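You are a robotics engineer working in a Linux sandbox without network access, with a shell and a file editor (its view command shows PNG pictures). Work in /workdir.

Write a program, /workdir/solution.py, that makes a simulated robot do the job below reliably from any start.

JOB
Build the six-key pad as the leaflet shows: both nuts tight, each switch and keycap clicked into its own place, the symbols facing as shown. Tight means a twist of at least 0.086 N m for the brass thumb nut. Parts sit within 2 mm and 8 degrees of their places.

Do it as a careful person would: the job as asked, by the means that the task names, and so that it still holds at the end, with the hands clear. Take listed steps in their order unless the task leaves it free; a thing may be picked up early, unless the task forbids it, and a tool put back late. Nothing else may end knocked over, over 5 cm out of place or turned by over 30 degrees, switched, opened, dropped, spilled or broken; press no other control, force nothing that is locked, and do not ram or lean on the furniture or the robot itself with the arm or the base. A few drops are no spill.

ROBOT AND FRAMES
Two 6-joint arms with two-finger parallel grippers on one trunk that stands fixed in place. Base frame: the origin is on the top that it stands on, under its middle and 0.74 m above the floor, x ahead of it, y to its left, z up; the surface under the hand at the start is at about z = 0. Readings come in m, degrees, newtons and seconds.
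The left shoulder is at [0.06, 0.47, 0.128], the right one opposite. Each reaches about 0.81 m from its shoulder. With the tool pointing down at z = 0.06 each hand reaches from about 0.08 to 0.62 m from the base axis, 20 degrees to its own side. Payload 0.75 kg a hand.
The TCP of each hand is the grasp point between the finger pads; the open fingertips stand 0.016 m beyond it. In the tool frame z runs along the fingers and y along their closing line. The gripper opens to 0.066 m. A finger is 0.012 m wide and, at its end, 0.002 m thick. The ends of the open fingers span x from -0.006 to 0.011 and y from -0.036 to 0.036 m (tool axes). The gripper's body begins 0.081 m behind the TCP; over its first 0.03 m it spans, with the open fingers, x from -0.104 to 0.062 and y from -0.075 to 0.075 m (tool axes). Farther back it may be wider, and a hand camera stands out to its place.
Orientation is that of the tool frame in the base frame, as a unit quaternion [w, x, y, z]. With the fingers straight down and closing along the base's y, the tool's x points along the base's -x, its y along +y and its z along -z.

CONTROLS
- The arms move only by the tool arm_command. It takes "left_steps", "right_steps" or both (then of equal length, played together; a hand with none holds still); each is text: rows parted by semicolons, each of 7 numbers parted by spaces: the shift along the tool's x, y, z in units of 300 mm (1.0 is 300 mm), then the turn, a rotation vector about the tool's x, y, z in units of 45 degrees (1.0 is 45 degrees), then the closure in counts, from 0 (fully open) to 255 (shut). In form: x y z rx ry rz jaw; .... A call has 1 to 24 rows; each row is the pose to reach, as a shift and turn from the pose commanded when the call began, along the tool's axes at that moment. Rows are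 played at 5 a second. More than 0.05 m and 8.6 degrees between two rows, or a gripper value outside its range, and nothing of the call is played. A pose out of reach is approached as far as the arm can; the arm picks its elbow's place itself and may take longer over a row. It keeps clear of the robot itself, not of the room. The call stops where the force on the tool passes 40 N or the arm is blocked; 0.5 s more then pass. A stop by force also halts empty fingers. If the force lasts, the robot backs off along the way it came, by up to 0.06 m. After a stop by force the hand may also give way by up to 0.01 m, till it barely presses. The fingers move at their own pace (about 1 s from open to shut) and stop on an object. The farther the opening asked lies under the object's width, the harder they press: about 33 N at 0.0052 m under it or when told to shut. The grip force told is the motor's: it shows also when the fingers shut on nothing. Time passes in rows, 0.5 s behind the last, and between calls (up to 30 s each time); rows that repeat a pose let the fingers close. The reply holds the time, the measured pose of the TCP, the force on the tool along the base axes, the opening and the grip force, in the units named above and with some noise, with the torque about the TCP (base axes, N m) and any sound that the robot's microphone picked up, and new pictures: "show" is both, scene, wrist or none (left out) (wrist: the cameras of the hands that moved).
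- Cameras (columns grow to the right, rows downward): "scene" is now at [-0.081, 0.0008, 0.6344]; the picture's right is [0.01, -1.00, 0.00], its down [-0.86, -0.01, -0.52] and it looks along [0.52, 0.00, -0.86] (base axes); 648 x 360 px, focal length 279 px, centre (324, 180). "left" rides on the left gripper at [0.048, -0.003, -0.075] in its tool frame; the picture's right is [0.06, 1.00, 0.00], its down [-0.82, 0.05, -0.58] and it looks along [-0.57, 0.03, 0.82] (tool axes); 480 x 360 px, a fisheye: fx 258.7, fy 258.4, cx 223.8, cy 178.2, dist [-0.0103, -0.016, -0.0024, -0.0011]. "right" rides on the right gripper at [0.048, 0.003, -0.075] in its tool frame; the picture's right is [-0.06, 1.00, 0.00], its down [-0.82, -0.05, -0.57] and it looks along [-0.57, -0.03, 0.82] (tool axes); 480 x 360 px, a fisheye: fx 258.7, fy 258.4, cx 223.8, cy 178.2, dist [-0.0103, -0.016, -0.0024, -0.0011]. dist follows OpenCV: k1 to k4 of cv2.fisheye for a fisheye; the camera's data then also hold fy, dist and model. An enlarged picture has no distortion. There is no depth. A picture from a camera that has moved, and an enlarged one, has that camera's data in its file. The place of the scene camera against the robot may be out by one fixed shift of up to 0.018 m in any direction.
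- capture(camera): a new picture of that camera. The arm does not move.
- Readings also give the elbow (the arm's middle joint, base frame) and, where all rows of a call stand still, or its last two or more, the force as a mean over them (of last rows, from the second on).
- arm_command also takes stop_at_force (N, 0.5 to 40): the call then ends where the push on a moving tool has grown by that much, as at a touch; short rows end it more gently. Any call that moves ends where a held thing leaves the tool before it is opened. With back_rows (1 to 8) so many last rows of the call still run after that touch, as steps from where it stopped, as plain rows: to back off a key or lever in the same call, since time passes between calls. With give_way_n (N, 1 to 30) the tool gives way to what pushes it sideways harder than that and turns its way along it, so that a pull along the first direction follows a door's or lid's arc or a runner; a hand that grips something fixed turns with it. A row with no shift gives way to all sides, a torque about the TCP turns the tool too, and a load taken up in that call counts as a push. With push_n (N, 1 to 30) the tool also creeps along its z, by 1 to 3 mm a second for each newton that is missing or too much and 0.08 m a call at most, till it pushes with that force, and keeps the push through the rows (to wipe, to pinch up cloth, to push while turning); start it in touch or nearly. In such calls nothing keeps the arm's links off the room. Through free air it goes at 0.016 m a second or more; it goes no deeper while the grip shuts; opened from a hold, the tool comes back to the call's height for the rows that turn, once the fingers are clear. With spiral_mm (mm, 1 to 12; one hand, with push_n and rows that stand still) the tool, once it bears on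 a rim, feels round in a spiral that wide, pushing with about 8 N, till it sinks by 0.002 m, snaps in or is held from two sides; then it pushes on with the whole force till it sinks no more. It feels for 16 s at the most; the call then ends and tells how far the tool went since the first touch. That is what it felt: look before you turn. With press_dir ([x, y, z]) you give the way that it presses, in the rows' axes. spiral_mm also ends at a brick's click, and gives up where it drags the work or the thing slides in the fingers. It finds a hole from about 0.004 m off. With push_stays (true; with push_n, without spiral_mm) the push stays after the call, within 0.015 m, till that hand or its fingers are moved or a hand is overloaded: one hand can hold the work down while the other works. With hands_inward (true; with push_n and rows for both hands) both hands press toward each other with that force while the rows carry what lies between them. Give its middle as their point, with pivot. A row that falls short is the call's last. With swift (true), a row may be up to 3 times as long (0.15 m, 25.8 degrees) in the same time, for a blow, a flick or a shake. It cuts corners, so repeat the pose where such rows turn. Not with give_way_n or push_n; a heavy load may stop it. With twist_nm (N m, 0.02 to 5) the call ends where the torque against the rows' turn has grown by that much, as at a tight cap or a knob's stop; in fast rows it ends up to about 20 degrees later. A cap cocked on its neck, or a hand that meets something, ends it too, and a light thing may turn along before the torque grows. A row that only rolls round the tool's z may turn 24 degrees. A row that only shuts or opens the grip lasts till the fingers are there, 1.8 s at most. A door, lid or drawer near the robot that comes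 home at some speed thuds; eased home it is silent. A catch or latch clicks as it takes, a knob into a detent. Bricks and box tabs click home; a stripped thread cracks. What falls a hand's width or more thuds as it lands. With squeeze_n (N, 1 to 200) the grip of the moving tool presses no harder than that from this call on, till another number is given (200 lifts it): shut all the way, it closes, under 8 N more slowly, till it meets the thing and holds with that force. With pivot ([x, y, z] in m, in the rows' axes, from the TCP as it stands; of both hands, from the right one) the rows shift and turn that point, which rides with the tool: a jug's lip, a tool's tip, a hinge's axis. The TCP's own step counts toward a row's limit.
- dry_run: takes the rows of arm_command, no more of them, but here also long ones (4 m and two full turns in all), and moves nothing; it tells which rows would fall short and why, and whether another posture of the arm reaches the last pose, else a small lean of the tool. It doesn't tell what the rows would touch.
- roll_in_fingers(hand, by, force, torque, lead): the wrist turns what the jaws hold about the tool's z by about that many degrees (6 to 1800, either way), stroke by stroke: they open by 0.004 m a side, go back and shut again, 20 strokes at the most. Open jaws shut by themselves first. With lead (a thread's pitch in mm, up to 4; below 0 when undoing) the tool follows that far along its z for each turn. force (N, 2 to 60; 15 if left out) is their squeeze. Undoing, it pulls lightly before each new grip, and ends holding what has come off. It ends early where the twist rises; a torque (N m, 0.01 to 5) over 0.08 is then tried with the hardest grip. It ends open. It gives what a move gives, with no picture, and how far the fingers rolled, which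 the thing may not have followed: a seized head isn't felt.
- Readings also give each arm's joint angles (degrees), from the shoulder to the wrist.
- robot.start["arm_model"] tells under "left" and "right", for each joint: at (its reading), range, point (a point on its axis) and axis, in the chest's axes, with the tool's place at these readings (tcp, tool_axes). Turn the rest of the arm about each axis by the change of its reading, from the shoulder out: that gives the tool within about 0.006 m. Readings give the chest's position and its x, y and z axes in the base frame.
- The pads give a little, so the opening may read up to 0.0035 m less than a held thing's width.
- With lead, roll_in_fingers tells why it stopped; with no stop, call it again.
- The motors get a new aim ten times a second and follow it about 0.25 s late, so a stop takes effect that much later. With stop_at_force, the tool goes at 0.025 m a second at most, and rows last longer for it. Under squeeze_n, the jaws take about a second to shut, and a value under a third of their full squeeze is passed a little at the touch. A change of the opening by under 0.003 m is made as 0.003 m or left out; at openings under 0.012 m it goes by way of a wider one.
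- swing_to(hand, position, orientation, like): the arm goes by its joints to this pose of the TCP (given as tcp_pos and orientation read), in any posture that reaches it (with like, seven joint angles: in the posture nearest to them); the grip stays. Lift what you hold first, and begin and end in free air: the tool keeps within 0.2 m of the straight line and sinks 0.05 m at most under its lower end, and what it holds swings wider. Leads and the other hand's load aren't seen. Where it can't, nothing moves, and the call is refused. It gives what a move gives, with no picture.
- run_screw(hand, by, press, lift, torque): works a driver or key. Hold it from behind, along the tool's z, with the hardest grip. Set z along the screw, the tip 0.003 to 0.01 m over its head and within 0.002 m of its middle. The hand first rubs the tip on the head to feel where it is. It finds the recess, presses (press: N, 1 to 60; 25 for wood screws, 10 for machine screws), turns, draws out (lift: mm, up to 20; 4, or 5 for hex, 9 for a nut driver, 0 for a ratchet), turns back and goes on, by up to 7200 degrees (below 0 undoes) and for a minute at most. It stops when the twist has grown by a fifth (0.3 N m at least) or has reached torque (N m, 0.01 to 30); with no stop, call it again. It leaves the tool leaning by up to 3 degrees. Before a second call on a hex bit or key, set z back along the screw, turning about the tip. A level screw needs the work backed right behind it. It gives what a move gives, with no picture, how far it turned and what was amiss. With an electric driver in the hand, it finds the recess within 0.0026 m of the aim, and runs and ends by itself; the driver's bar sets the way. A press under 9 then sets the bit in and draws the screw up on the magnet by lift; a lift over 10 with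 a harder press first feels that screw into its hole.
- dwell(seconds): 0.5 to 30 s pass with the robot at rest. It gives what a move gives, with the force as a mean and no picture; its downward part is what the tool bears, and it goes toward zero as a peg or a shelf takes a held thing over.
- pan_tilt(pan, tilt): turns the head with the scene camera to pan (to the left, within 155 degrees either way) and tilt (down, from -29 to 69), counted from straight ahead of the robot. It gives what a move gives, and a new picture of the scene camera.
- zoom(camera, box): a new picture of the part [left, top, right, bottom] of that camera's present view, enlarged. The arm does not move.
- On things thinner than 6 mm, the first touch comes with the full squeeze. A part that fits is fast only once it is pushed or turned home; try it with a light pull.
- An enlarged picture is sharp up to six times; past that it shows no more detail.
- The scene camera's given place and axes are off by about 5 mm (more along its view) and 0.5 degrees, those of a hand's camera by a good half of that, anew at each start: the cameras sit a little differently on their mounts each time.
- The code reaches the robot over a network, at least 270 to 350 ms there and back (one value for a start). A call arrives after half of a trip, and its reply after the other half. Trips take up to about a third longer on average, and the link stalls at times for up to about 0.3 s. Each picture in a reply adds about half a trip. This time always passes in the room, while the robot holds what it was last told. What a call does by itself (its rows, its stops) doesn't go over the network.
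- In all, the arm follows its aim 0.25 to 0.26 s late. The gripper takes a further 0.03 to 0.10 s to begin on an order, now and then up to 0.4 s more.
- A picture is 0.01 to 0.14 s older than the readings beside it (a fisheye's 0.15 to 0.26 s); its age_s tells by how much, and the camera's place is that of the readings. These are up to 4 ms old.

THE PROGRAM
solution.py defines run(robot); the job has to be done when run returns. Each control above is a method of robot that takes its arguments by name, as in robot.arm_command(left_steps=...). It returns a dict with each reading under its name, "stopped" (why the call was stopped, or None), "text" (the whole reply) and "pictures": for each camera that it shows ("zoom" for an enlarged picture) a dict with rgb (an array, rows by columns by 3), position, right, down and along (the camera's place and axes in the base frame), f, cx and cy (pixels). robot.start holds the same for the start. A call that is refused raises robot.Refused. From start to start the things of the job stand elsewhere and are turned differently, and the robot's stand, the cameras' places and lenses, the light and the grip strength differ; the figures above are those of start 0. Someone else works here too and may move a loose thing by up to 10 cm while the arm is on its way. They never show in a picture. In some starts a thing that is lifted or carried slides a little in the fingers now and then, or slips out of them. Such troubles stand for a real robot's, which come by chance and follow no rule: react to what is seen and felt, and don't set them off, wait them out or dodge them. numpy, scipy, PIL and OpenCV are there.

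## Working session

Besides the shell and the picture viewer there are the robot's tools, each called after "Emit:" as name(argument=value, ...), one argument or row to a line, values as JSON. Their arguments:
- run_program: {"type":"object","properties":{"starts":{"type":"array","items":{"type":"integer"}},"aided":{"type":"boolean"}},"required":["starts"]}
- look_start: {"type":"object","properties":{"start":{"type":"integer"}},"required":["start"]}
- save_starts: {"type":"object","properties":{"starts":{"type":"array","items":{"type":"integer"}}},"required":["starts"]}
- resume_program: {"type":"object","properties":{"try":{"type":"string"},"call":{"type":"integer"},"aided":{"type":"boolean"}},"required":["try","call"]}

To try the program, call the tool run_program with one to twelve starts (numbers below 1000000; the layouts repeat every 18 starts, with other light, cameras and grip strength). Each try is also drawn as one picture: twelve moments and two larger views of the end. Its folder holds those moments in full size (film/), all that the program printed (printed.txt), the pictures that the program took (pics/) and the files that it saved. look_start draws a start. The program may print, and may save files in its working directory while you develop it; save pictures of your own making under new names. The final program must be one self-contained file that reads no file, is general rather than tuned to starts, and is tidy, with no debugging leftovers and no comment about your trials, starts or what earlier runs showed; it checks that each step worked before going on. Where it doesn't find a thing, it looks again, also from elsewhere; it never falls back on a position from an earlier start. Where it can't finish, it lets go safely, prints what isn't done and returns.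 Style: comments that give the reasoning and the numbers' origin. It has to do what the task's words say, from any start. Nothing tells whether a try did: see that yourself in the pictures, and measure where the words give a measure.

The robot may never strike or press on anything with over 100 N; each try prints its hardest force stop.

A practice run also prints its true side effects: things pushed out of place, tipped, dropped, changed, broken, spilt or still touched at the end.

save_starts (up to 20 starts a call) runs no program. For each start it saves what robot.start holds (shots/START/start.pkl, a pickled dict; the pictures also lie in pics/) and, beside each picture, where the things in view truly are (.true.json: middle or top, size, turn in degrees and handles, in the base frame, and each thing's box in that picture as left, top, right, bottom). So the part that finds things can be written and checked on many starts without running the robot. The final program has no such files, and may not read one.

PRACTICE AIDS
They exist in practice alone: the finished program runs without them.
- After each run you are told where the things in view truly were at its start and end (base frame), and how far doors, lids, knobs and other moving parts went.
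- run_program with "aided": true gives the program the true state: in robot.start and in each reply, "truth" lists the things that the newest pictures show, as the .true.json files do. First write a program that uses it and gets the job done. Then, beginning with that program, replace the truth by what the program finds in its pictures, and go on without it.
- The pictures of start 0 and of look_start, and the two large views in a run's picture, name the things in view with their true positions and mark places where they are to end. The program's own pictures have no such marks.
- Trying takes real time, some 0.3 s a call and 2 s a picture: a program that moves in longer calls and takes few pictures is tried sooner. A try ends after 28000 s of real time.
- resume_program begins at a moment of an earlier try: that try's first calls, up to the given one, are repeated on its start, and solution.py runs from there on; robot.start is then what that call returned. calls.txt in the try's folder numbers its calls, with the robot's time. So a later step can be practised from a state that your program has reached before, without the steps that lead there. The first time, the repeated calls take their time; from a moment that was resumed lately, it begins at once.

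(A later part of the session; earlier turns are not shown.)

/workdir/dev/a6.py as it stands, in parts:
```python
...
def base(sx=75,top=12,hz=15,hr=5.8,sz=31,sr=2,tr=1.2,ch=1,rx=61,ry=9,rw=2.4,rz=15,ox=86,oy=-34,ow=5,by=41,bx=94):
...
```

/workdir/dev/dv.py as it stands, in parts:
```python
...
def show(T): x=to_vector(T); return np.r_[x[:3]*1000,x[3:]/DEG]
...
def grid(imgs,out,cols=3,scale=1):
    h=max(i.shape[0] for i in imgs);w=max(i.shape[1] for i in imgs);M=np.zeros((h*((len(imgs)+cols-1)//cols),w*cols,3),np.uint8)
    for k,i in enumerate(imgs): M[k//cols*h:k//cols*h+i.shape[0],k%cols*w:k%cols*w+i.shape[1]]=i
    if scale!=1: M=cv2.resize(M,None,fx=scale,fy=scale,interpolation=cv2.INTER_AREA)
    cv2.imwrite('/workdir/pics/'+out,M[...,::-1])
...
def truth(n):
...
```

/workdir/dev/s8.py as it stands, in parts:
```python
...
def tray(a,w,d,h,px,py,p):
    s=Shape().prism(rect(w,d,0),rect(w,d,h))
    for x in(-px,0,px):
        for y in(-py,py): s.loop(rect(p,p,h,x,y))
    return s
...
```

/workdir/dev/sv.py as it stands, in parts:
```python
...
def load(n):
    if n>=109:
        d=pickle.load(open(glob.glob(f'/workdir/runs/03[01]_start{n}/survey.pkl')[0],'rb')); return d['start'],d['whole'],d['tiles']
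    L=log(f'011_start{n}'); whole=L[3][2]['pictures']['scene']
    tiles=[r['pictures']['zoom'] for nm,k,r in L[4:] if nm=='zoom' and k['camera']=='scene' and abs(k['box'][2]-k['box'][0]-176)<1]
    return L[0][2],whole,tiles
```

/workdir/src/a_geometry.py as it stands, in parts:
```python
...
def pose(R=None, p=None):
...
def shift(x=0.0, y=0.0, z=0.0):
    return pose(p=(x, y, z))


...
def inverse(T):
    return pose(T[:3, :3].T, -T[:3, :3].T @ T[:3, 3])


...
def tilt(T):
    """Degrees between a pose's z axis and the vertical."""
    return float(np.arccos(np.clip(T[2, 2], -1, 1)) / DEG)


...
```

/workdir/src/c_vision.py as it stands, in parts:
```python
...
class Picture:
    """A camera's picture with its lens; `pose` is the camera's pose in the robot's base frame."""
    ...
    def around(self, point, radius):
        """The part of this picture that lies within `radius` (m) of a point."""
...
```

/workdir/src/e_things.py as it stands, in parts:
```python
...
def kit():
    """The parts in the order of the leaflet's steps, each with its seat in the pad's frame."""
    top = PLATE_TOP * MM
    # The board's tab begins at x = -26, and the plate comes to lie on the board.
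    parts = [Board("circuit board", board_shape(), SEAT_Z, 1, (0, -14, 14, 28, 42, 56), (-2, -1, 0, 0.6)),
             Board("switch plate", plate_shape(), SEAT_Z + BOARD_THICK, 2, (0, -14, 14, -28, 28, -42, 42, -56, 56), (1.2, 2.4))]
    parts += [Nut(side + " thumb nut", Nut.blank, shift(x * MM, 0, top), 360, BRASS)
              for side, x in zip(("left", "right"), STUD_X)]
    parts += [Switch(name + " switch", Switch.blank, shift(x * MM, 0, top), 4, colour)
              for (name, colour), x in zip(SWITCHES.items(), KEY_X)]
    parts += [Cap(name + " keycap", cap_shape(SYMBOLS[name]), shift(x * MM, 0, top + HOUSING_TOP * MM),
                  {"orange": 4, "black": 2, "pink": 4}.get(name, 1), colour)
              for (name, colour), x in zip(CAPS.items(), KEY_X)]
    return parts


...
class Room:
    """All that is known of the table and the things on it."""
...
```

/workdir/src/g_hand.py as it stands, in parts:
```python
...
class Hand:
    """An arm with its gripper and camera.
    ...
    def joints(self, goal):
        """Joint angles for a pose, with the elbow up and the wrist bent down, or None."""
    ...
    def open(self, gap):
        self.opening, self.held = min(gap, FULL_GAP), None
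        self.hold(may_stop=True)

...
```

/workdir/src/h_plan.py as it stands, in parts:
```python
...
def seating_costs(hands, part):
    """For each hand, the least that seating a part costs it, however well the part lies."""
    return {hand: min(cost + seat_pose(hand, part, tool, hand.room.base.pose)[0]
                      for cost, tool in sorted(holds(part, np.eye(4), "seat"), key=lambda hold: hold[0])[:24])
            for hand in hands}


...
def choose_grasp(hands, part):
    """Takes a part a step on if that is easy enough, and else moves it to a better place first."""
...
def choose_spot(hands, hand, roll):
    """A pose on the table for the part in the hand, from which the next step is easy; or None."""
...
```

```bash
cd /workdir; cat dev/p1.py dev/harness.py dev/dv.py dev/exp.py dev/sv.py; ls runs | tail -30
```

```text
from sv import *
from h_plan import *
import time
class R: pass
def setup(n):
    v=Picture(pickle.load(open('/workdir/dev/tops.pkl','rb'))[n]); r=R(); r.start=load(n)[0]; room=Room(r.start); head=Head(None); head.centre=shift(*v.pose[:3,3])
    find_fixtures(v,room,head)
    b=truth(n)['keypad base']; D=shift(*b['centre'][:2])@turn('z',b['yaw'])@inverse(room.base.pose); v.pose=D@v.pose
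    for t in room.things(room.robot): t.pose=D@t.pose
    find_missing(v,room,False)
    return room,[Hand(r,s,room) for s in('left','right')],v
if __name__=='__main__':
    out={}
    for n in STARTS:
        t0=time.time(); room,H,v=setup(n); t=truth(n); bad=[p.name for p in room.parts if p.pose is None]
        for p in room.parts[8:]:
            if p.name in t and abs(wrap(bearing(p.pose[:3,0])-t[p.name]['yaw'],360/p.turns))>8: bad.append(p.name)
        print(n,round(time.time()-t0,1),bad,[still_there(v,room,p) for p in room.parts+[room.base]].count(False)); out[n]=[x.pose for x in [room.leaflet,room.tray,*room.stands,room.base,*room.parts]]
    pickle.dump(out,open('poses.pkl','wb'))
"""dev proxy: logs calls, checkpoints"""
from dv import *
class Proxy:
    def __init__(s,robot): s._r=robot; s.start=robot.start; s.Refused=robot.Refused; s.n=0; s.log=[('start',{},robot.start)]; s.t=0; s.truth={}; s.see(robot.start)
    def see(s,r):
        s.t=r.get('time',s.t)
        t=r.get('truth')
        if t:
            seen=set()
            for x in (t if isinstance(t,list) else t['things']):
                k=x['name']+('2' if x['name'] in seen else ''); seen.add(x['name']); s.truth[k]=x
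    def __getattr__(s,name):
        if name.startswith('_'): raise AttributeError(name)
        def f(**k):
            try: r=getattr(s._r,name)(**k)
            except s.Refused as e: print('REFUSED',name,e); raise
            s.n+=1; s.see(r); s.log.append((name,k,{a:b for a,b in r.items() if a!='pictures'}))
            extra=[l for l in r.get('text','').split('\n') if l and not l.startswith(('time','left_','right_','chest','head','left joints','right joints'))] if name not in('zoom','capture') else []
            if r.get('stopped') or extra: print(f'  [{s.n} {s.t:.0f}s] {name}',r.get('stopped') or '',extra)
            return r
        return f
    def __getstate__(s): return {'n':s.n,'t':s.t,'truth':s.truth}
    def __setstate__(s,d): s.__dict__.update(d); s.log=[]
    def attach(s,robot): s._r=robot; s.Refused=robot.Refused; s.start=robot.start
    def save(s): pickle.dump(s.log,open('log.pkl','wb'))
"""dev helpers"""
import sys,pickle,json,glob,os
sys.path.insert(0,'/workdir/src')
from c_vision import *
np.set_printoptions(precision=2,suppress=True,linewidth=200)
def show(T): x=to_vector(T); return np.r_[x[:3]*1000,x[3:]/DEG]
def draw(pic,sh,T,img=None,col=(255,0,255),k=1,screen=None,step=3):
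    img=cv2.resize(pic.rgb,None,fx=k,fy=k,interpolation=cv2.INTER_CUBIC) if img is None else img
    for u in (Outline(pic,sh,T,step,screen).pixels+.5)*k-.5: cv2.circle(img,(int(round(u[0]*16)),int(round(u[1]*16))),6,col,-1,cv2.LINE_AA,4)
    return img
def grid(imgs,out,cols=3,scale=1):
    h=max(i.shape[0] for i in imgs);w=max(i.shape[1] for i in imgs);M=np.zeros((h*((len(imgs)+cols-1)//cols),w*cols,3),np.uint8)
    for k,i in enumerate(imgs): M[k//cols*h:k//cols*h+i.shape[0],k%cols*w:k%cols*w+i.shape[1]]=i
    if scale!=1: M=cv2.resize(M,None,fx=scale,fy=scale,interpolation=cv2.INTER_AREA)
    cv2.imwrite('/workdir/pics/'+out,M[...,::-1])
def log(run): return pickle.load(open(glob.glob(f'/workdir/runs/{run}*/log.pkl')[0],'rb'))
def truth(n):
    out={}
    for m in (n%18,n%18+18,n%18+36):
        for f in glob.glob(f'/workdir/shots/{m}/pics/*.true.json'):
            for t in json.load(open(f))['things']:
                k=t['name']
                if k in out and np.linalg.norm(np.subtract(out[k]['centre'],t['centre']))>.01: k+='2'
                out[k]=t
    return out
def tcp(r,s):
    q=r[s+'_orientation']; return pose(Rotation.from_quat([*q[1:],q[0]]).as_matrix(),r[s+'_tcp_pos'])
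def bundle(groups,make,par,free,rounds=(4,3,2),prior=None,pw=0.3,screen=None):
    """groups: list of dict(pics=[(pic,arg)],T=pose,T0=); make(arg,**par)->Shape. Linearised joint solve."""
    for r in rounds:
        for it in range(2):
            H=np.eye(len(free))*pw**2; g=np.zeros(len(free)); back=[]; shares=[]
            for G in groups:
                Js=[];Ps=[];rs=[];ws=[]
                for pic,arg in G['pics']:
                    sh=make(arg,**par); o=Outline(pic,sh,G['T'],screen=G.get('screen'))
                    if len(o.points)<5: continue
                    o.match(r); res,J=o.misfit(G['T']); e=sh.edges[o.edge]; d=e[:,3:6]-e[:,:3]; t=((o.points-e[:,:3])*d).sum(1)/(d*d).sum(1)
                    cols=[]
                    for k in free:
                        key=(str(arg),k)
                        e2=make(arg,**{**par,k:par[k]+1e-3}).edges[o.edge]
                        dp=(e2[:,:3]+(e2[:,3:6]-e2[:,:3])*t[:,None]-o.points)/1e-3
                        cols.append((J[:,:3]*dp).sum(1))
                    Js.append(J);Ps.append(np.stack(cols,1));rs.append(res);ws.append(o.weights/(1+(res/max(.5,r*.3))**2)); shares.append(np.mean((np.abs(res)<1)*np.minimum(1,o.weights/.4)))
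                J,P,res,w=map(np.concatenate,(Js,Ps,rs,ws))
                L=np.diag(1/np.array(prior or (.05,.05,.05,1,1,1))**2)*10
                A=J.T@(J*w[:,None])+L; b=J.T@(res*w)-(L@to_vector(inverse(G['T0'])@G['T']) if 'T0' in G else 0); Bm=J.T@(P*w[:,None]); Ai=np.linalg.inv(A)
                H+=P.T@(P*w[:,None])-Bm.T@Ai@Bm; g+=P.T@(res*w)-Bm.T@Ai@b; back.append((Ai,b,Bm))
            x=np.linalg.solve(H,g); par={**par,**{k:par[k]+v for k,v in zip(free,x)}}
            for G,(Ai,b,Bm) in zip(groups,back): G['T']=G['T']@from_vector(Ai@(b-Bm@x))
    print({k:(round(float(par[k]),2),round(float(s),2)) for k,s in zip(free,np.sqrt(np.diag(np.linalg.inv(H))))},'share',np.round(np.percentile(shares,[0,25,50,100]),2))
    return par
from harness import *
from e_hand import *
B=base_shape(); BOARD=board_shape(); PLATE=plate_shape(); NUT=nut_shape(); SW=switch_shape(); CAPS={k:cap_shape(v) for k,v in SYMBOLS.items()}
NP=[0]
def dbg(pic,*items,screen=None):
    im=None
    for (sh,T),c in zip(items,((255,0,255),(0,255,255),(255,255,0))): im=draw(pic,sh,T,im,c,screen=screen,step=5)
    NP[0]+=1; cv2.imwrite('d%03d.png'%NP[0],(im if im is not None else pic.rgb)[...,::-1]); return NP[0]
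def travel(h,goal,z=.075):
    assert h.joints(goal) is not None,'reach'
    if h.pose[2,3]<z-.003: h.glide(shift(z=z-h.pose[2,3])@h.pose,.03)
    top=h.joints(shift(z=max(0,z-goal[2,3]))@goal); n=int(max(np.abs(top-h.q).max()/7,distance(h.chain.tool(top),h.pose)/.04))+1
    h.follow([h.q+(top-h.q)*i/n for i in range(1,n+1)])
    if goal[2,3]<z: h.glide(goal,.02)
def calibrate(h,pad):
    S=[]; out=bearing(pad[:3,3]-h.shoulder); pad0=pad
    for yaw,pitch,roll in [(0,0,0),(-45,10,-15),(-100,-10,15),(-150,0,0),(45,-15,15),(100,10,-15),(150,0,10),(0,-15,0)]:
        R=turn('z',out+yaw)@DOWN@turn('y',pitch)@turn('x',roll)
        for d,ax in ((.18,-.42),(.22,-.42),(.26,-.3),(.26,-.6)):
            goal=shift(*(pad[:3,3]+[0,0,.015]-R[:3,:3]@(h.camera[:3,3]+d*unit(np.array([ax,0,.91])))))@R
            if h.joints(goal) is not None and np.linalg.norm(goal[:2,3])>.17 and goal[0,3]<.4: break
        else: continue
        travel(h,goal); pic=h.look(apply(pad,B.corners))
        G=[shift(z=z)@pad@turn('z',a) for a in (range(-12,13,3) if len(S)<3 else (-3,0,3)) for z in ((-.015,0,.015) if len(S)<3 else (0,))]
        f=search(pic,B,G,.04 if len(S)<3 else .015,2.5*MM,screen=h.screen(),tries=5)
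        if f.share>.5: S.append((h.q,inverse(pic.pose)@f.pose,f.information)); pad,sz=h.calibrate(S,pad0)
    print('cal',sz,h.chain.offsets,show(h.chain.flange))
    return pad
def park(h): travel(h,shift(.3,.47 if h.side=='left' else -.47,.2)@DOWN)
def setup(robot):
    R=Proxy(robot); H={s:Hand(R,s) for s in('left','right')}
    for s,h in H.items(): park(h); h.find_fingers()
    R.capture(camera='scene'); t=R.truth['keypad base']; pad=shift(*t['centre'][:2])@turn('z',t['yaw']); pads={}
    for s in('right','left'):
        pads[s]=calibrate(H[s],pad)
        if s=='right': park(H[s])
    return R,H,pads
def tpose(R,name,zc):
    t=R.truth[name]; return shift(*t['centre'])@turn('z',t['yaw'])@turn('y',t['tilt'])@shift(z=-zc*MM)
def near(T0,p,r): 
    return lambda T:to_vector(inverse(T0)@T)/((p*MM,)*3+(r*DEG,)*3)
def resting(T0,z=1.5,r=.7):
    def prior(T):
        return np.r_[(T[:3,3]-T0[:3,3])/(.02,.02,z*MM),np.cross(T[2,:3],T0[2,:3])/(r*DEG),to_vector(T@inverse(T0))[5]/1.0]
    return prior
def polish(pic,shape,f,prior,scr):
    T=f.pose; px=distance(pic.pose,T)/pic.focal[0]; ray=unit(T[:3,3]-pic.pose[:3,3]); size=np.linalg.norm(shape.corners,axis=1).max(); a=4*px/size
    G=[T]+[shift(*ray*s*a*distance(pic.pose,T))@T for s in(-1,1)]+[T@pose(rotation(ax*s*a)) for ax in np.eye(3) for s in(-1,1)]
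    g=search(pic,shape,G,16*px,2.5*px,prior,scr,4)
    if g.share>f.share+.05: print('   polish',round(f.share,2),round(g.share,2))
    return max(f,g,key=lambda f:f.share)
def sight(h,shape,T,reach=.008,yaws=(0,),detail=.8,extra=None,prior=None,tag=''):
    pts=apply(T,shape.corners); pic=h.look(np.r_[pts+reach*.7,pts-reach*.7]); scr=h.screen()
    if extra: scr.add(*extra,False)
    c=T[:3,3]; G=[shift(*c)@turn('z',a)@shift(*-c)@T for a in yaws]
    f=search(pic,shape,G,reach,detail*MM,prior or resting(T),scr); f=polish(pic,shape,f,prior or resting(T),scr)
    print(' sight',tag,dbg(pic,(shape,f.pose),screen=scr),round(f.share,2),f.count,show(inverse(T)@f.pose)); return f.pose
def inhand(h,shape,G,tag='',reach=.003):
    pic=h.look(apply(h.pose@G,shape.corners),1.3); T=h.pose@G
    f=search(pic,shape,[T@turn('y',a) for a in (-6,0,6)] if len(shape.corners) and np.ptp(shape.corners[:,0])<.05 else [T],reach,.5*MM,near(T,3,8),h.screen()); f=polish(pic,shape,f,near(T,3,8),h.screen()); G2=inverse(h.pose)@f.pose
    print(' inhand',tag,dbg(pic,(shape,f.pose),screen=h.screen()),round(f.share,2),f.count,show(inverse(G)@G2),'gap',round(h.gap,1)); return G2
def best(h,options):
    c=[(abs(q[5])+abs(q[3]),i) for i,T in enumerate(options) for q in [h.joints(T)] if q is not None]
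    return min(c)[1]
def pick(h,shape,T,grasps,width,force=20,yaws=(0,),back=.035,tag=''):
    g=grasps[best(h,[T@g for g in grasps])]
    h.opening=width+12
    travel(h,T@g@shift(z=-back)); T=sight(h,shape,T,yaws=yaws,tag=tag)
    h.glide(T@g@shift(z=-.014)); T=sight(h,shape,T,.003,tag=tag)
    h.glide(T@g@shift(z=-.001),.005); ok=h.settle(T@g,1*MM,.7*MM)
    print(' at',ok,show(inverse(T@g)@h.pose)); h.grip(force); G=inverse(h.pose)@T; print(' gap',h.gap,h.last_force if hasattr(h,'last_force') else '')
    h.glide(shift(z=.025)@h.pose); return inhand(h,shape,G,tag)
def checkpoint(name,*state): pickle.dump(state,open(name+'.pkl','wb')); print('CHECKPOINT',name,state[0].n)
def restore(robot,run,name):
    st=pickle.load(open(f'/workdir/runs/{run}/{name}.pkl','rb')); st[0].attach(robot); return st
PT=PLATE_TOP
def stack_shape():
    s=Shape().add(B,edges=False).add(BOARD,shift(z=SEAT_Z*MM),False).add(PLATE,shift(z=(SEAT_Z+1.6)*MM),False)
    s.loop(rect(170.2, 5.15, DECK_Z + 0.05, y=-33.95)).loop(rect(170,32,PT))
    for x in KEY_X: s.loop(rect(14.24,14.24,PT,x))
    for x in STUD_X: s.loop(ring(2.2,PT,x,n=16)).prism(ring(2.05, PT, x, n=12), ring(2.05, STUD_TOP - 1.1, x, n=12), True, (False, False))
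    s.corners=np.r_[rect(175,40,PT),rect(172,5,15,y=-34)]*MM
    return s
STACK=stack_shape()
def tr(R,*names): return [(n,R.truth[n]['centre'],R.truth[n]['yaw'],R.truth[n]['tilt']) for n in names]
def rest(T,shape):
    return shift(z=-apply(T,shape.corners)[:,2].min())@T
def swpose(x,y,yaw,tilt_): return rest(shift(x,y)@turn('z',yaw)@turn('y',tilt_),SW)
def swgrasp(T,lean,deep=2,z=.6):
    "hand leaning toward the stem by lean, camera side down"
    yaw=bearing(T[:3,2]); Rr=turn('z',yaw+180)@DOWN@turn('y',-lean)
    return inverse(T)@shift(*apply(T,(0,0,z*MM)))@Rr@shift(z=deep*MM)
def place(h,shape,G,T,opening,drop=.0008,back=.02):
    goal=T@inverse(G); travel(h,shift(z=.02)@goal); G=inhand(h,shape,G); goal=T@inverse(G)
    h.glide(shift(z=drop+.002)@goal,.005); ok=h.settle(shift(z=drop)@goal,3*MM,.6*MM,[G[:3,3]]); print(' place',ok,'low',apply(h.pose@G,shape.corners)[:,2].min()*1e3,h.force)
    T=h.pose@G; h.open(opening); h.glide(h.pose@shift(z=-back)); return T
MOVES=[]
_send=Hand.send
def send(self,orders,**k):
    q0=self.q; r=_send(self,orders,**k); MOVES.append([q0,orders[-1],self.q,self.q,self.force,len(orders),self.side]); return r
_rest=Hand.rest
def rest_(self):
    _rest(self)
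    if MOVES: MOVES[-1][3]=self.q
Hand.send=send; Hand.rest=rest_
def savemoves(): pickle.dump(MOVES,open('moves.pkl','wb'))
def spiral(h,push,mm):
    t=h.robot.t; r=h.hold(2,push_n=push,spiral_mm=mm); h.order=None; print('   spiral took',round(h.robot.t-t,1))
"""survey dataset"""
from dv import *
STARTS=[n for n in range(100,118) if n!=116]+[134]
def load(n):
    if n>=109:
        d=pickle.load(open(glob.glob(f'/workdir/runs/03[01]_start{n}/survey.pkl')[0],'rb')); return d['start'],d['whole'],d['tiles']
    L=log(f'011_start{n}'); whole=L[3][2]['pictures']['scene']
    tiles=[r['pictures']['zoom'] for nm,k,r in L[4:] if nm=='zoom' and k['camera']=='scene' and abs(k['box'][2]-k['box'][0]-176)<1]
    return L[0][2],whole,tiles
012_start100
012_start103
013_start100
013_start103
014_start105
015_start105
016_start105
017_start105
018_start105
019_start105
020_start105
021_start105
022_start105
023_start105
024_start105
025_start105
026_start105
027_start105
028_start105
029_start105
030_start109
030_start110
030_start111
030_start112
030_start113
030_start114
030_start115
030_start116
030_start117
031_start134
```

```bash
cd /workdir/dev; cat > p2.py <<'EOF'
from sv import *
from h_plan import *
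import time,sys
class R: pass
POSES=pickle.load(open('/workdir/dev/poses.pkl','rb'))
def setup(n):
    r=R(); r.start=load(n)[0]; room=Room(r.start)
    for x,T in zip([room.leaflet,room.tray,*room.stands,room.base,*room.parts],POSES[n]): x.pose=T
    return room,[Hand(r,s,room) for s in('left','right')]
def sim(n):
    room,H=setup(n); t0=time.process_time(); out=[]; picks=0
    for p in room.parts:
        s=p.name.replace(' switch','S').replace(' keycap','C').replace(' thumb nut','N')[:8]+':'
        for step in range(7):
            t1=time.process_time()
            try: g=choose_grasp(H,p)
            except Trouble as e: s+=' TROUBLE '+str(e); break
            if g is None: s+=' NONE %s tilt %.0f'%(p.pose[:3,3].round(3),tilt(p.pose)); break
            s+=' %s%s%.0f'%(g.hand.side[0].upper(),g.purpose[0],g.cost); picks+=1
            if g.purpose=='seat': break
            h=g.hand; h.q=h.joints(shift(z=.025)@p.pose@g.tool); 
            if h.q is None: h.q=h.joints(p.pose@g.tool)
            h.held,h.grasp=p,inverse(g.tool)
            T=choose_spot(H,h,g.purpose=='roll'); h.held=None
            if T is None: s+=' NOSPOT'; break
            p.pose=T
            if time.process_time()-t1>5: s+='(%.0fs)'%(time.process_time()-t1)
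        else: s+=' LOOP'
        p.mounted=True; out.append(s)
    print(n,'L%d'%(n%18),'picks',picks,'cpu %.0f'%(time.process_time()-t0),' | '.join(out),flush=True)
if __name__=='__main__':
    for n in map(int,sys.argv[1:]): sim(n)
EOF
export OMP_NUM_THREADS=1 OPENBLAS_NUM_THREADS=1; timeout 500 python p2.py 105 100
```

```text
105 L15 picks 23 cpu 25 circuit : Ls1 | switch p: Rs0 | leftN: Ls3 | rightN: Rs4 | redS: Lr0 Ls1 | yellowS: Lr0 Ls1 | blueS: Lr1 Ls1 | brownS: Lr3 Ls1 | greenS: Lr1 Rs1 | purpleS: Lm0 Lr1 Rs1 | whiteC: Rs2 | tealC: Rs1 | greyC: Rs0 | orangeC: Rs0 | blackC: Ls0 | pinkC: Rs2
100 L10 picks 28 cpu 30 circuit : Ls1 | switch p: Rm1 Ls0 | leftN: Ls0 | rightN: Ls0 | redS: Lm0 Lr0 Ls1 | yellowS: NONE [0.3  0.26 0.01] tilt 101 | blueS: Lr1 Ls1 | brownS: Lm0 Lr0 Ls1 | greenS: Lm0 Lr0 Ls1 | purpleS: Lm3 Lr1 Ls1 | whiteC: Ls3 | tealC: Rm0 Ls0 | greyC: Rm0 Ls0 | orangeC: Rm0 Ls0 | blackC: Rs4 | pinkC: Ls2
```

```bash
cd /workdir/dev; export OMP_NUM_THREADS=1 OPENBLAS_NUM_THREADS=1; (timeout 560 python p2.py 101 102 103 104 106 107 108 109 > /tmp/a.txt 2>&1 &  timeout 560 python p2.py 110 111 112 113 114 115 117 134 > /tmp/b.txt 2>&1; wait); cat /tmp/a.txt /tmp/b.txt
```

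```text
101 L11 picks 23 cpu 24 circuit : Ls1 | switch p: Rs0 | leftN: Ls0 | rightN: Rs3 | redS: Lr4 Ls1 | yellowS: Lr1 Ls1 | blueS: Lr1 Ls1 | brownS: Lr1 Ls1 | greenS: Rr1 Rs1 | purpleS: Lr1 Rs3 | whiteC: Rm0 Ls0 | tealC: Rs3 | greyC: Rs1 | orangeC: Rs0 | blackC: Rs0 | pinkC: Ls2
102 L12 picks 24 cpu 28 circuit : Ls1 | switch p: Rs0 | leftN: Rs0 | rightN: Ls0 | redS: Lr2 Ls1 | yellowS: Lm0 Lr0 Ls1 | blueS: Lr2 Rs1 | brownS: Lr2 Ls1 | greenS: Lm0 Lr1 Ls1 | purpleS: Lr1 Ls1 | whiteC: Rs0 | tealC: Rs0 | greyC: Rs1 | orangeC: Rs0 | blackC: Rs0 | pinkC: Ls0
103 L13 picks 23 cpu 27 circuit : Ls1 | switch p: Rs0 | leftN: Ls0 | rightN: Ls0 | redS: Lm0 Lr1 Ls1 | yellowS: Lr0 Ls1 | blueS: Rr0 Rs1 | brownS: Lr4 Ls1 | greenS: Lr0 Rs1 | purpleS: Lr1 Ls1 | whiteC: Rs1 | tealC: Rs0 | greyC: Ls0 | orangeC: Rs0 | blackC: Rs0 | pinkC: Rs0
104 L14 picks 26 cpu 34 circuit : Lm1 NOSPOT | switch p: Rs1 | leftN: Rs0 | rightN: Rs0 | redS: Lr0 Rs1 | yellowS: Lr3 Rs1 | blueS: Lm0 Rr1 Rs1 | brownS: Rm0 Rr1 Rs3 | greenS: Lm0 Rr1 Rs2 | purpleS: Lr0 Rs1 | whiteC: Rs0 | tealC: Rs0 | greyC: Lm0 Rs0 | orangeC: Rs0 | blackC: Rs0 | pinkC: Rs0
106 L16 picks 24 cpu 29 circuit : Ls2 | switch p: Rs1 | leftN: Ls0 | rightN: Rs0 | redS: Rr1 Rs2 | yellowS: Rr4 Rs1 | blueS: Lr1 Rs1 | brownS: Lm0 Rr1 Rs2 | greenS: Lm0 Rr1 Rs1 | purpleS: Rr3 Rs1 | whiteC: Rs1 | tealC: Rs0 | greyC: Rs0 | orangeC: Rs3 | blackC: Rs0 | pinkC: Rs0
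107 L17 picks 24 cpu 23 circuit : Ls3 | switch p: Rs0 | leftN: Rs0 | rightN: Rs0 | redS: Rr1 Rs1 | yellowS: Lm0 Rr1 Rs1 | blueS: Lr3 Rs1 | brownS: Lr1 Rs1 | greenS: Lr1 Rs1 | purpleS: Rm0 Rr1 Rs1 | whiteC: Rs0 | tealC: Rs0 | greyC: Rs0 | orangeC: Rs2 | blackC: Rs0 | pinkC: Rs0
108 L0 picks 27 cpu 26 circuit : Ls1 | switch p: Rm0 Ls0 | leftN: Rm0 Ls0 | rightN: Ls0 | redS: Lm0 Lr1 Ls1 | yellowS: Lr0 Ls1 | blueS: Lr1 Ls1 | brownS: Lr3 Ls1 | greenS: Lr1 Ls1 | purpleS: Lr2 Ls1 | whiteC: Ls2 | tealC: Ls4 | greyC: Rm0 Ls0 | orangeC: Ls1 | blackC: Rm0 Ls0 | pinkC: Ls0
109 L1 picks 24 cpu 28 circuit : Ls1 | switch p: Rs0 | leftN: Rm0 Ls0 | rightN: Rs0 | redS: Rr1 Ls1 | yellowS: Lr0 Ls1 | blueS: Lm0 Lr0 Ls1 | brownS: Lr0 Ls1 | greenS: Lr0 Rs3 | purpleS: Rr0 Rs1 | whiteC: Ls0 | tealC: Rs2 | greyC: Rs1 | orangeC: Rs0 | blackC: Rs0 | pinkC: Rs0
110 L2 picks 22 cpu 27 circuit : Ls1 | switch p: Rs0 | leftN: Rs0 | rightN: Ls0 | redS: Lr1 Ls2 | yellowS: Rr1 Rs1 | blueS: Rr1 Rs1 | brownS: Rr1 Rs1 | greenS: Lr1 Ls1 | purpleS: Lr1 Ls1 | whiteC: Rs2 | tealC: Rs1 | greyC: Rs0 | orangeC: Ls0 | blackC: Rs1 | pinkC: Rs2
111 L3 picks 23 cpu 30 circuit : Ls2 | switch p: Rs0 | leftN: Ls0 | rightN: Rs0 | redS: Lr0 Ls1 | yellowS: Lr1 Ls1 | blueS: Rm0 Rr0 Rs1 | brownS: Lr0 Rs3 | greenS: Lr1 Rs4 | purpleS: Lr1 Rs3 | whiteC: Rs0 | tealC: Rs2 | greyC: Rs0 | orangeC: Rs0 | blackC: Rs0 | pinkC: Rs4
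112 L4 picks 25 cpu 27 circuit : Ls1 | switch p: Rs0 | leftN: Ls0 | rightN: Rs0 | redS: Lr1 Ls1 | yellowS: Lr3 Ls1 | blueS: Lm0 Lr0 Rs1 | brownS: Lr3 Rs1 | greenS: Lm0 Rr1 Rs1 | purpleS: Lm0 Rr1 Rs1 | whiteC: Rs0 | tealC: Rs0 | greyC: Rs0 | orangeC: Rs0 | blackC: Rs0 | pinkC: Rs0
113 L5 picks 25 cpu 31 circuit : Rs2 | switch p: Rs3 | leftN: Rs0 | rightN: Rs0 | redS: Rm4 Rr0 Rs1 | yellowS: Lr1 Rs1 | blueS: Lr1 Rs1 | brownS: Lm0 Lr1 Rs1 | greenS: Lr1 Rs1 | purpleS: Rr1 Rs1 | whiteC: Rs0 | tealC: Rm2 Rs1 | greyC: Rs0 | orangeC: Rs0 | blackC: Rs0 | pinkC: Rs0
114 L6 picks 28 cpu 26 circuit : Ls1 | switch p: Rm2 Ls0 | leftN: Ls0 | rightN: Ls0 | redS: Rr1 Ls1 | yellowS: Lr0 Ls1 | blueS: Lm0 Lr0 Ls1 | brownS: Rr1 Ls1 | greenS: Lm0 Lr1 Ls1 | purpleS: Lr0 Ls1 | whiteC: Ls0 | tealC: Rm0 Ls0 | greyC: Ls0 | orangeC: Rm0 Ls0 | blackC: Ls0 | pinkC: Rm0 Ls0
115 L7 picks 23 cpu 26 circuit : Ls1 | switch p: Rs0 | leftN: Rs0 | rightN: Ls0 | redS: Rr1 Rs1 | yellowS: Lm0 Lr0 Ls1 | blueS: Lr1 Rs1 | brownS: Rr1 Ls1 | greenS: Lr1 Rs1 | purpleS: Lr1 Ls1 | whiteC: Rs0 | tealC: Rs0 | greyC: Rs0 | orangeC: Rs0 | blackC: Rs0 | pinkC: Rs2
117 L9 picks 25 cpu 34 circuit : Lm8 NOSPOT | switch p: Rs1 | leftN: Ls0 | rightN: Rs0 | redS: Lr1 Ls1 | yellowS: Lr1 Ls1 | blueS: Lr3 Ls2 | brownS: Lr1 Ls1 | greenS: Lr3 Ls1 | purpleS: Lm0 Lr0 Ls1 | whiteC: Rm0 Ls0 | tealC: Ls1 | greyC: Rm0 Ls0 | orangeC: Ls2 | blackC: Ls2 | pinkC: Rs1
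134 L8 picks 25 cpu 31 circuit : Ls1 | switch p: Rs4 | leftN: Ls0 | rightN: Rm0 Ls0 | redS: Rr2 Rs2 | yellowS: Lr2 Ls1 | blueS: Lm0 Lr0 Ls1 | brownS: Rr1 Ls1 | greenS: Lr2 Ls1 | purpleS: Rm0 Lr1 Ls1 | whiteC: Rs1 | tealC: Rs2 | greyC: Ls0 | orangeC: Rs3 | blackC: Rs4 | pinkC: Ls0
```

```bash
cd /workdir/dev; cat > p3.py <<'EOF'
from p2 import *
tops=pickle.load(open('tops.pkl','rb'))
ims=[]
for n in (100,104,117):
    v=Picture(tops[n]); ims.append(v.rgb[100:1000,200:1300])
    room,H=setup(n)
    print(n,'base',show(room.base.pose),'pcb',show(room.parts[0].pose),tilt(room.parts[0].pose),'tray',show(room.tray.pose),'yellow',room.parts[5].pose[:3,3],room.parts[5].pose[:3,2])
    print(seating_costs(H,room.parts[0]))
grid(ims,'t.png',2,0.8)
EOF
python p3.py
```

```text
100 base [308.  95.   0.   0.   0. -90.] pcb [359.97 306.04  11.62   0.19   0.17 -89.82] 0.22881842183112372 tray [253.56 294.93   0.     0.     0.    89.99] yellow [0.3  0.26 0.01] [-0.05 -0.98 -0.19]
{<g_hand.Hand object at 0x7f62e157c440>: 1.0263546828903864, <g_hand.Hand object at 0x7f62e6e3b250>: 5.7956889770157}
104 base [280. -69.   0.   0.   0.   4.] pcb [356.   144.59  11.44  -0.27   0.84 -95.61] 0.7883606719941995 tray [255.93 194.22   0.     0.     0.    89.74] yellow [0.2  0.27 0.01] [-0.84  0.5  -0.19]
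{<g_hand.Hand object at 0x7f62e6e3b9d0>: 5.462289373687522, <g_hand.Hand object at 0x7f62e68cefd0>: 1.0602839494411294}
117 base [273.  75.   0.   0.   0. -90.] pcb [328.08 358.35   5.73  28.52 -25.13 -80.91] 34.80431171716294 tray [253.23 294.88   0.     0.     0.    89.99] yellow [0.17 0.15 0.01] [ 0.48  0.86 -0.19]
{<g_hand.Hand object at 0x7f62e68ce650>: 1.0213302081980609, <g_hand.Hand object at 0x7f62e6dfa690>: 3.6012454041603523}
```

View /workdir/pics/t.png

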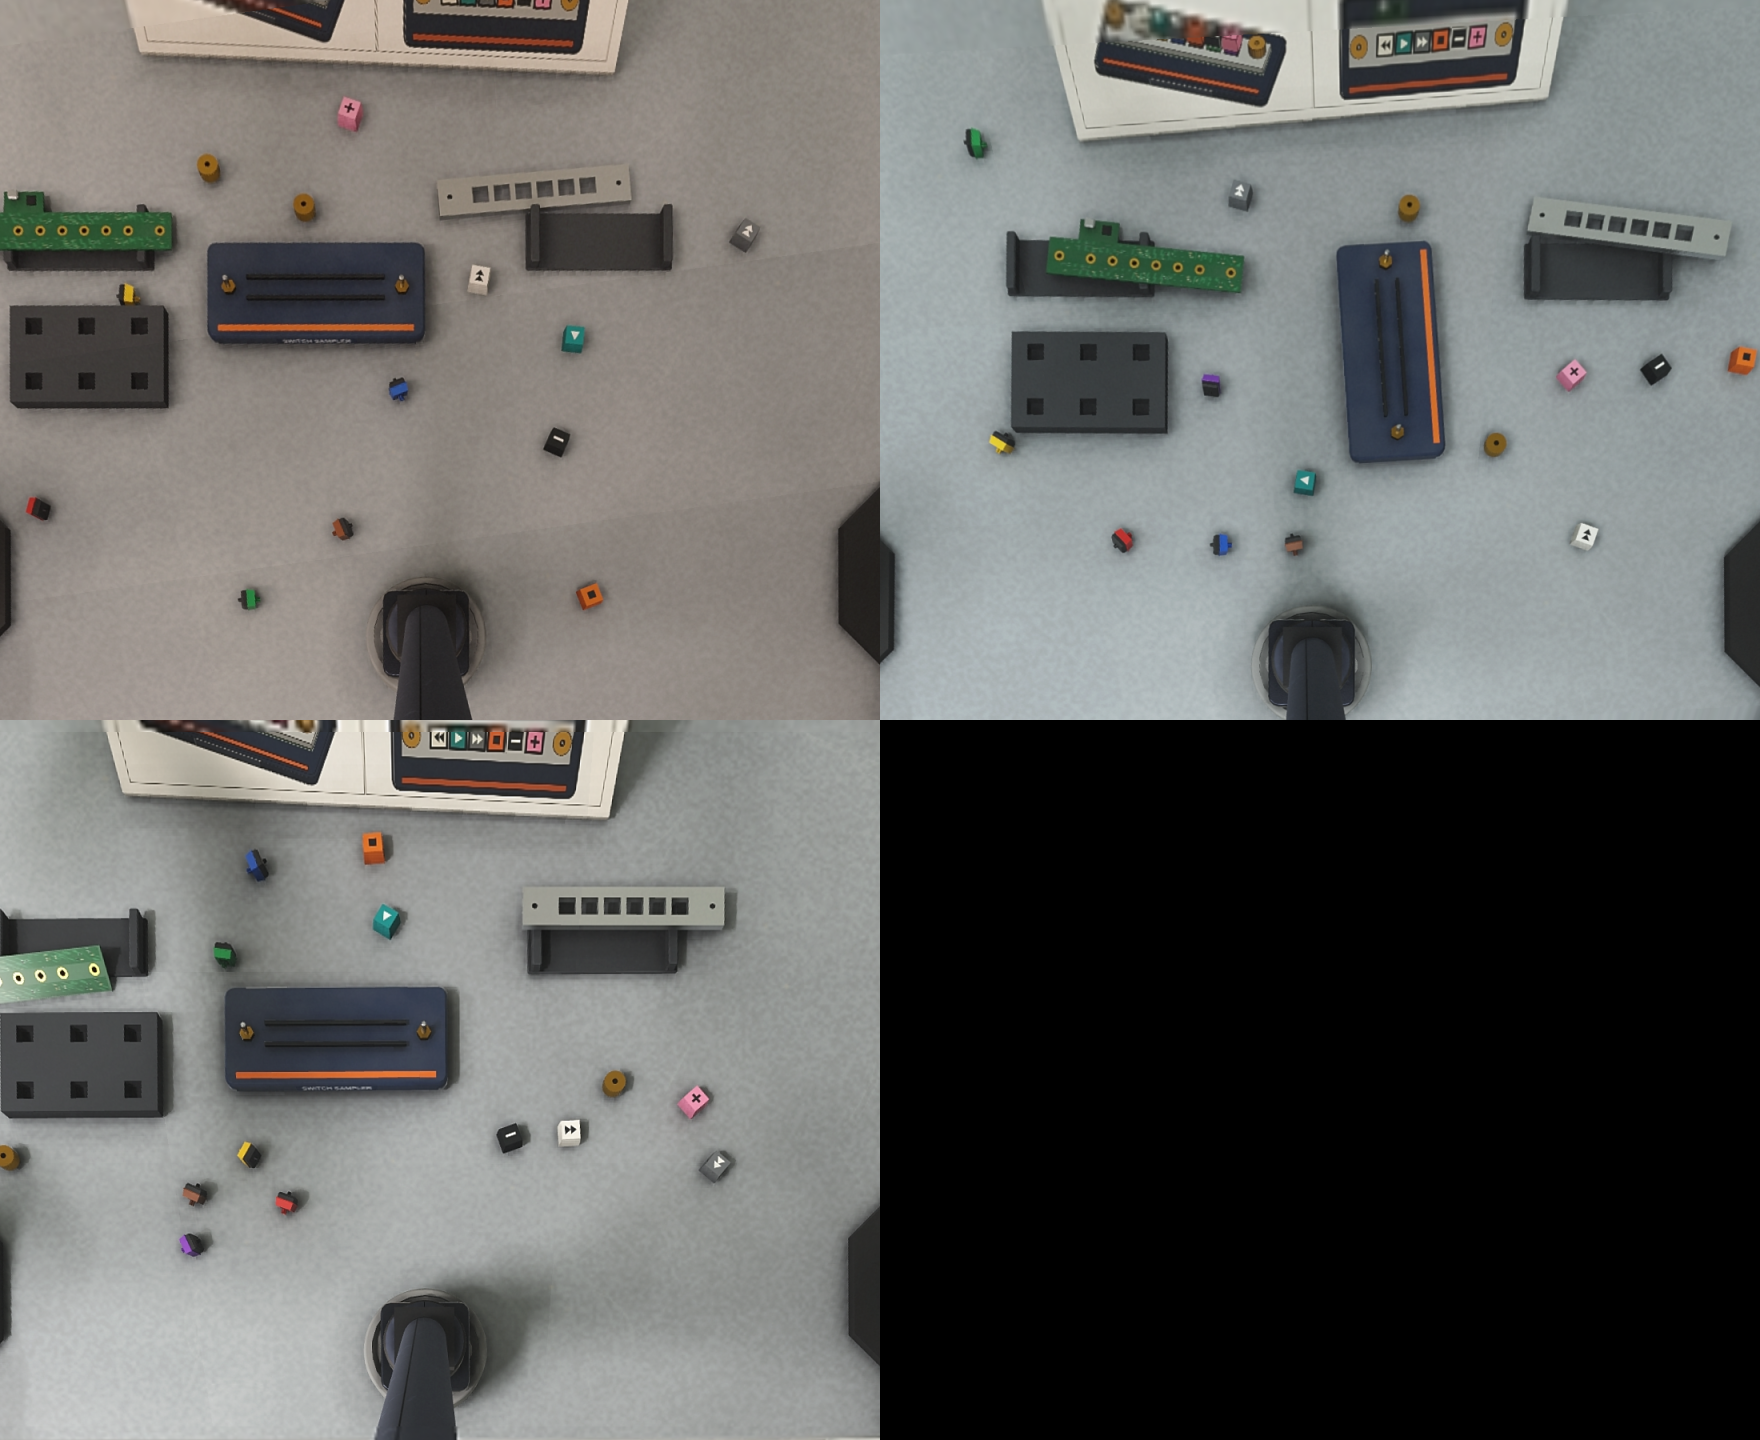

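```bash
cd /workdir/dev; cat > p3.py <<'EOF'
from p2 import *
tops=pickle.load(open('tops.pkl','rb'))
ims=[]
for n in STARTS:
    room,H=setup(n); t=truth(n)
    s=''
    for p,nm in zip(room.parts[:2],('circuit board','switch plate')):
        k=[k for k in t if k==nm or (nm[:3]=='cir' and 'board' in k) or (nm[:3]=='swi' and 'plate' in k and 'stand' not in k)][0]
        T=p.pose; s+='  %s z%.1f across %.0f along %.1f truth z%.1f tilt %s |'%(nm[:5],T[2,3]*1e3,np.degrees(np.arcsin(T[2,1])),np.degrees(np.arcsin(T[2,0])),t[k]['centre'][2]*1e3,t[k].get('tilt'))
    print(n,'L%d'%(n%18),s)
for n,i in ((117,0),(113,1),(111,0),(100,1)):
    room,H=setup(n); v=Picture(tops[n]); p=v.around(room.parts[i].pose[:3,3],.13); ims.append(cv2.resize(p.rgb,None,fx=2,fy=2,interpolation=cv2.INTER_CUBIC))
grid(ims,'t.png',2,1)
EOF
python p3.py
```

```text
100 L10   circu z11.6 across 0 along -0.2 truth z16.0 tilt 0 |  switc z-1.5 across -0 along 0.1 truth z3.0 tilt 0 |
101 L11   circu z10.8 across 0 along -6.0 truth z14.0 tilt 6 |  switc z0.4 across -0 along -0.1 truth z3.0 tilt 0 |
102 L12   circu z11.9 across -0 along -0.2 truth z16.0 tilt 0 |  switc z15.0 across 0 along 0.5 truth z17.0 tilt 0 |
103 L13   circu z12.5 across -0 along -0.2 truth z16.0 tilt 0 |  switc z12.6 across -0 along -0.3 truth z17.0 tilt 0 |
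104 L14   circu z11.4 across -1 along -0.3 truth z16.0 tilt 0 |  switc z2.3 across 2 along -6.2 truth z13.0 tilt 7 |
105 L15   circu z12.8 across -0 along -0.3 truth z16.0 tilt 0 |  switc z15.6 across -0 along 0.4 truth z17.0 tilt 0 |
106 L16   circu z11.9 across 0 along -0.0 truth z16.0 tilt 0 |  switc z2.9 across -0 along 0.6 truth z3.0 tilt 0 |
107 L17   circu z12.4 across -0 along -0.2 truth z16.0 tilt 0 |  switc z13.5 across -0 along -0.3 truth z17.0 tilt 0 |
108 L0   circu z13.4 across -0 along 0.1 truth z16.0 tilt 0 |  switc z13.8 across -1 along 0.2 truth z17.0 tilt 0 |
109 L1   circu z10.2 across 0 along -0.6 truth z16.0 tilt 0 |  switc z13.4 across -0 along -0.1 truth z17.0 tilt 0 |
110 L2   circu z13.6 across -1 along 6.9 truth z15.0 tilt 7 |  switc z3.2 across 0 along 0.7 truth z3.0 tilt 0 |
111 L3   circu z1.6 across -3 along -0.4 truth z4.0 tilt 3 |  switc z13.4 across -1 along -0.1 truth z17.0 tilt 0 |
112 L4   circu z13.4 across 0 along -0.0 truth z16.0 tilt 0 |  switc z1.9 across 0 along 0.7 truth z3.0 tilt 0 |
113 L5   circu z10.5 across 1 along -7.6 truth z14.0 tilt 8 |  switc z9.6 across -30 along 0.8 truth z10.0 tilt 29 |
114 L6   circu z10.7 across 0 along -0.4 truth z16.0 tilt 0 |  switc z0.6 across -0 along 0.8 truth z3.0 tilt 0 |
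115 L7   circu z14.0 across -0 along 0.1 truth z16.0 tilt 0 |  switc z4.2 across 0 along 0.3 truth z3.0 tilt 0 |
117 L9   circu z5.7 across 35 along -0.3 truth z16.0 tilt 34 |  switc z14.4 across -1 along -0.8 truth z17.0 tilt 0 |
134 L8   circu z12.5 across -0 along -0.4 truth z16.0 tilt 0 |  switc z2.6 across 0 along 1.0 truth z3.0 tilt 0 |
```

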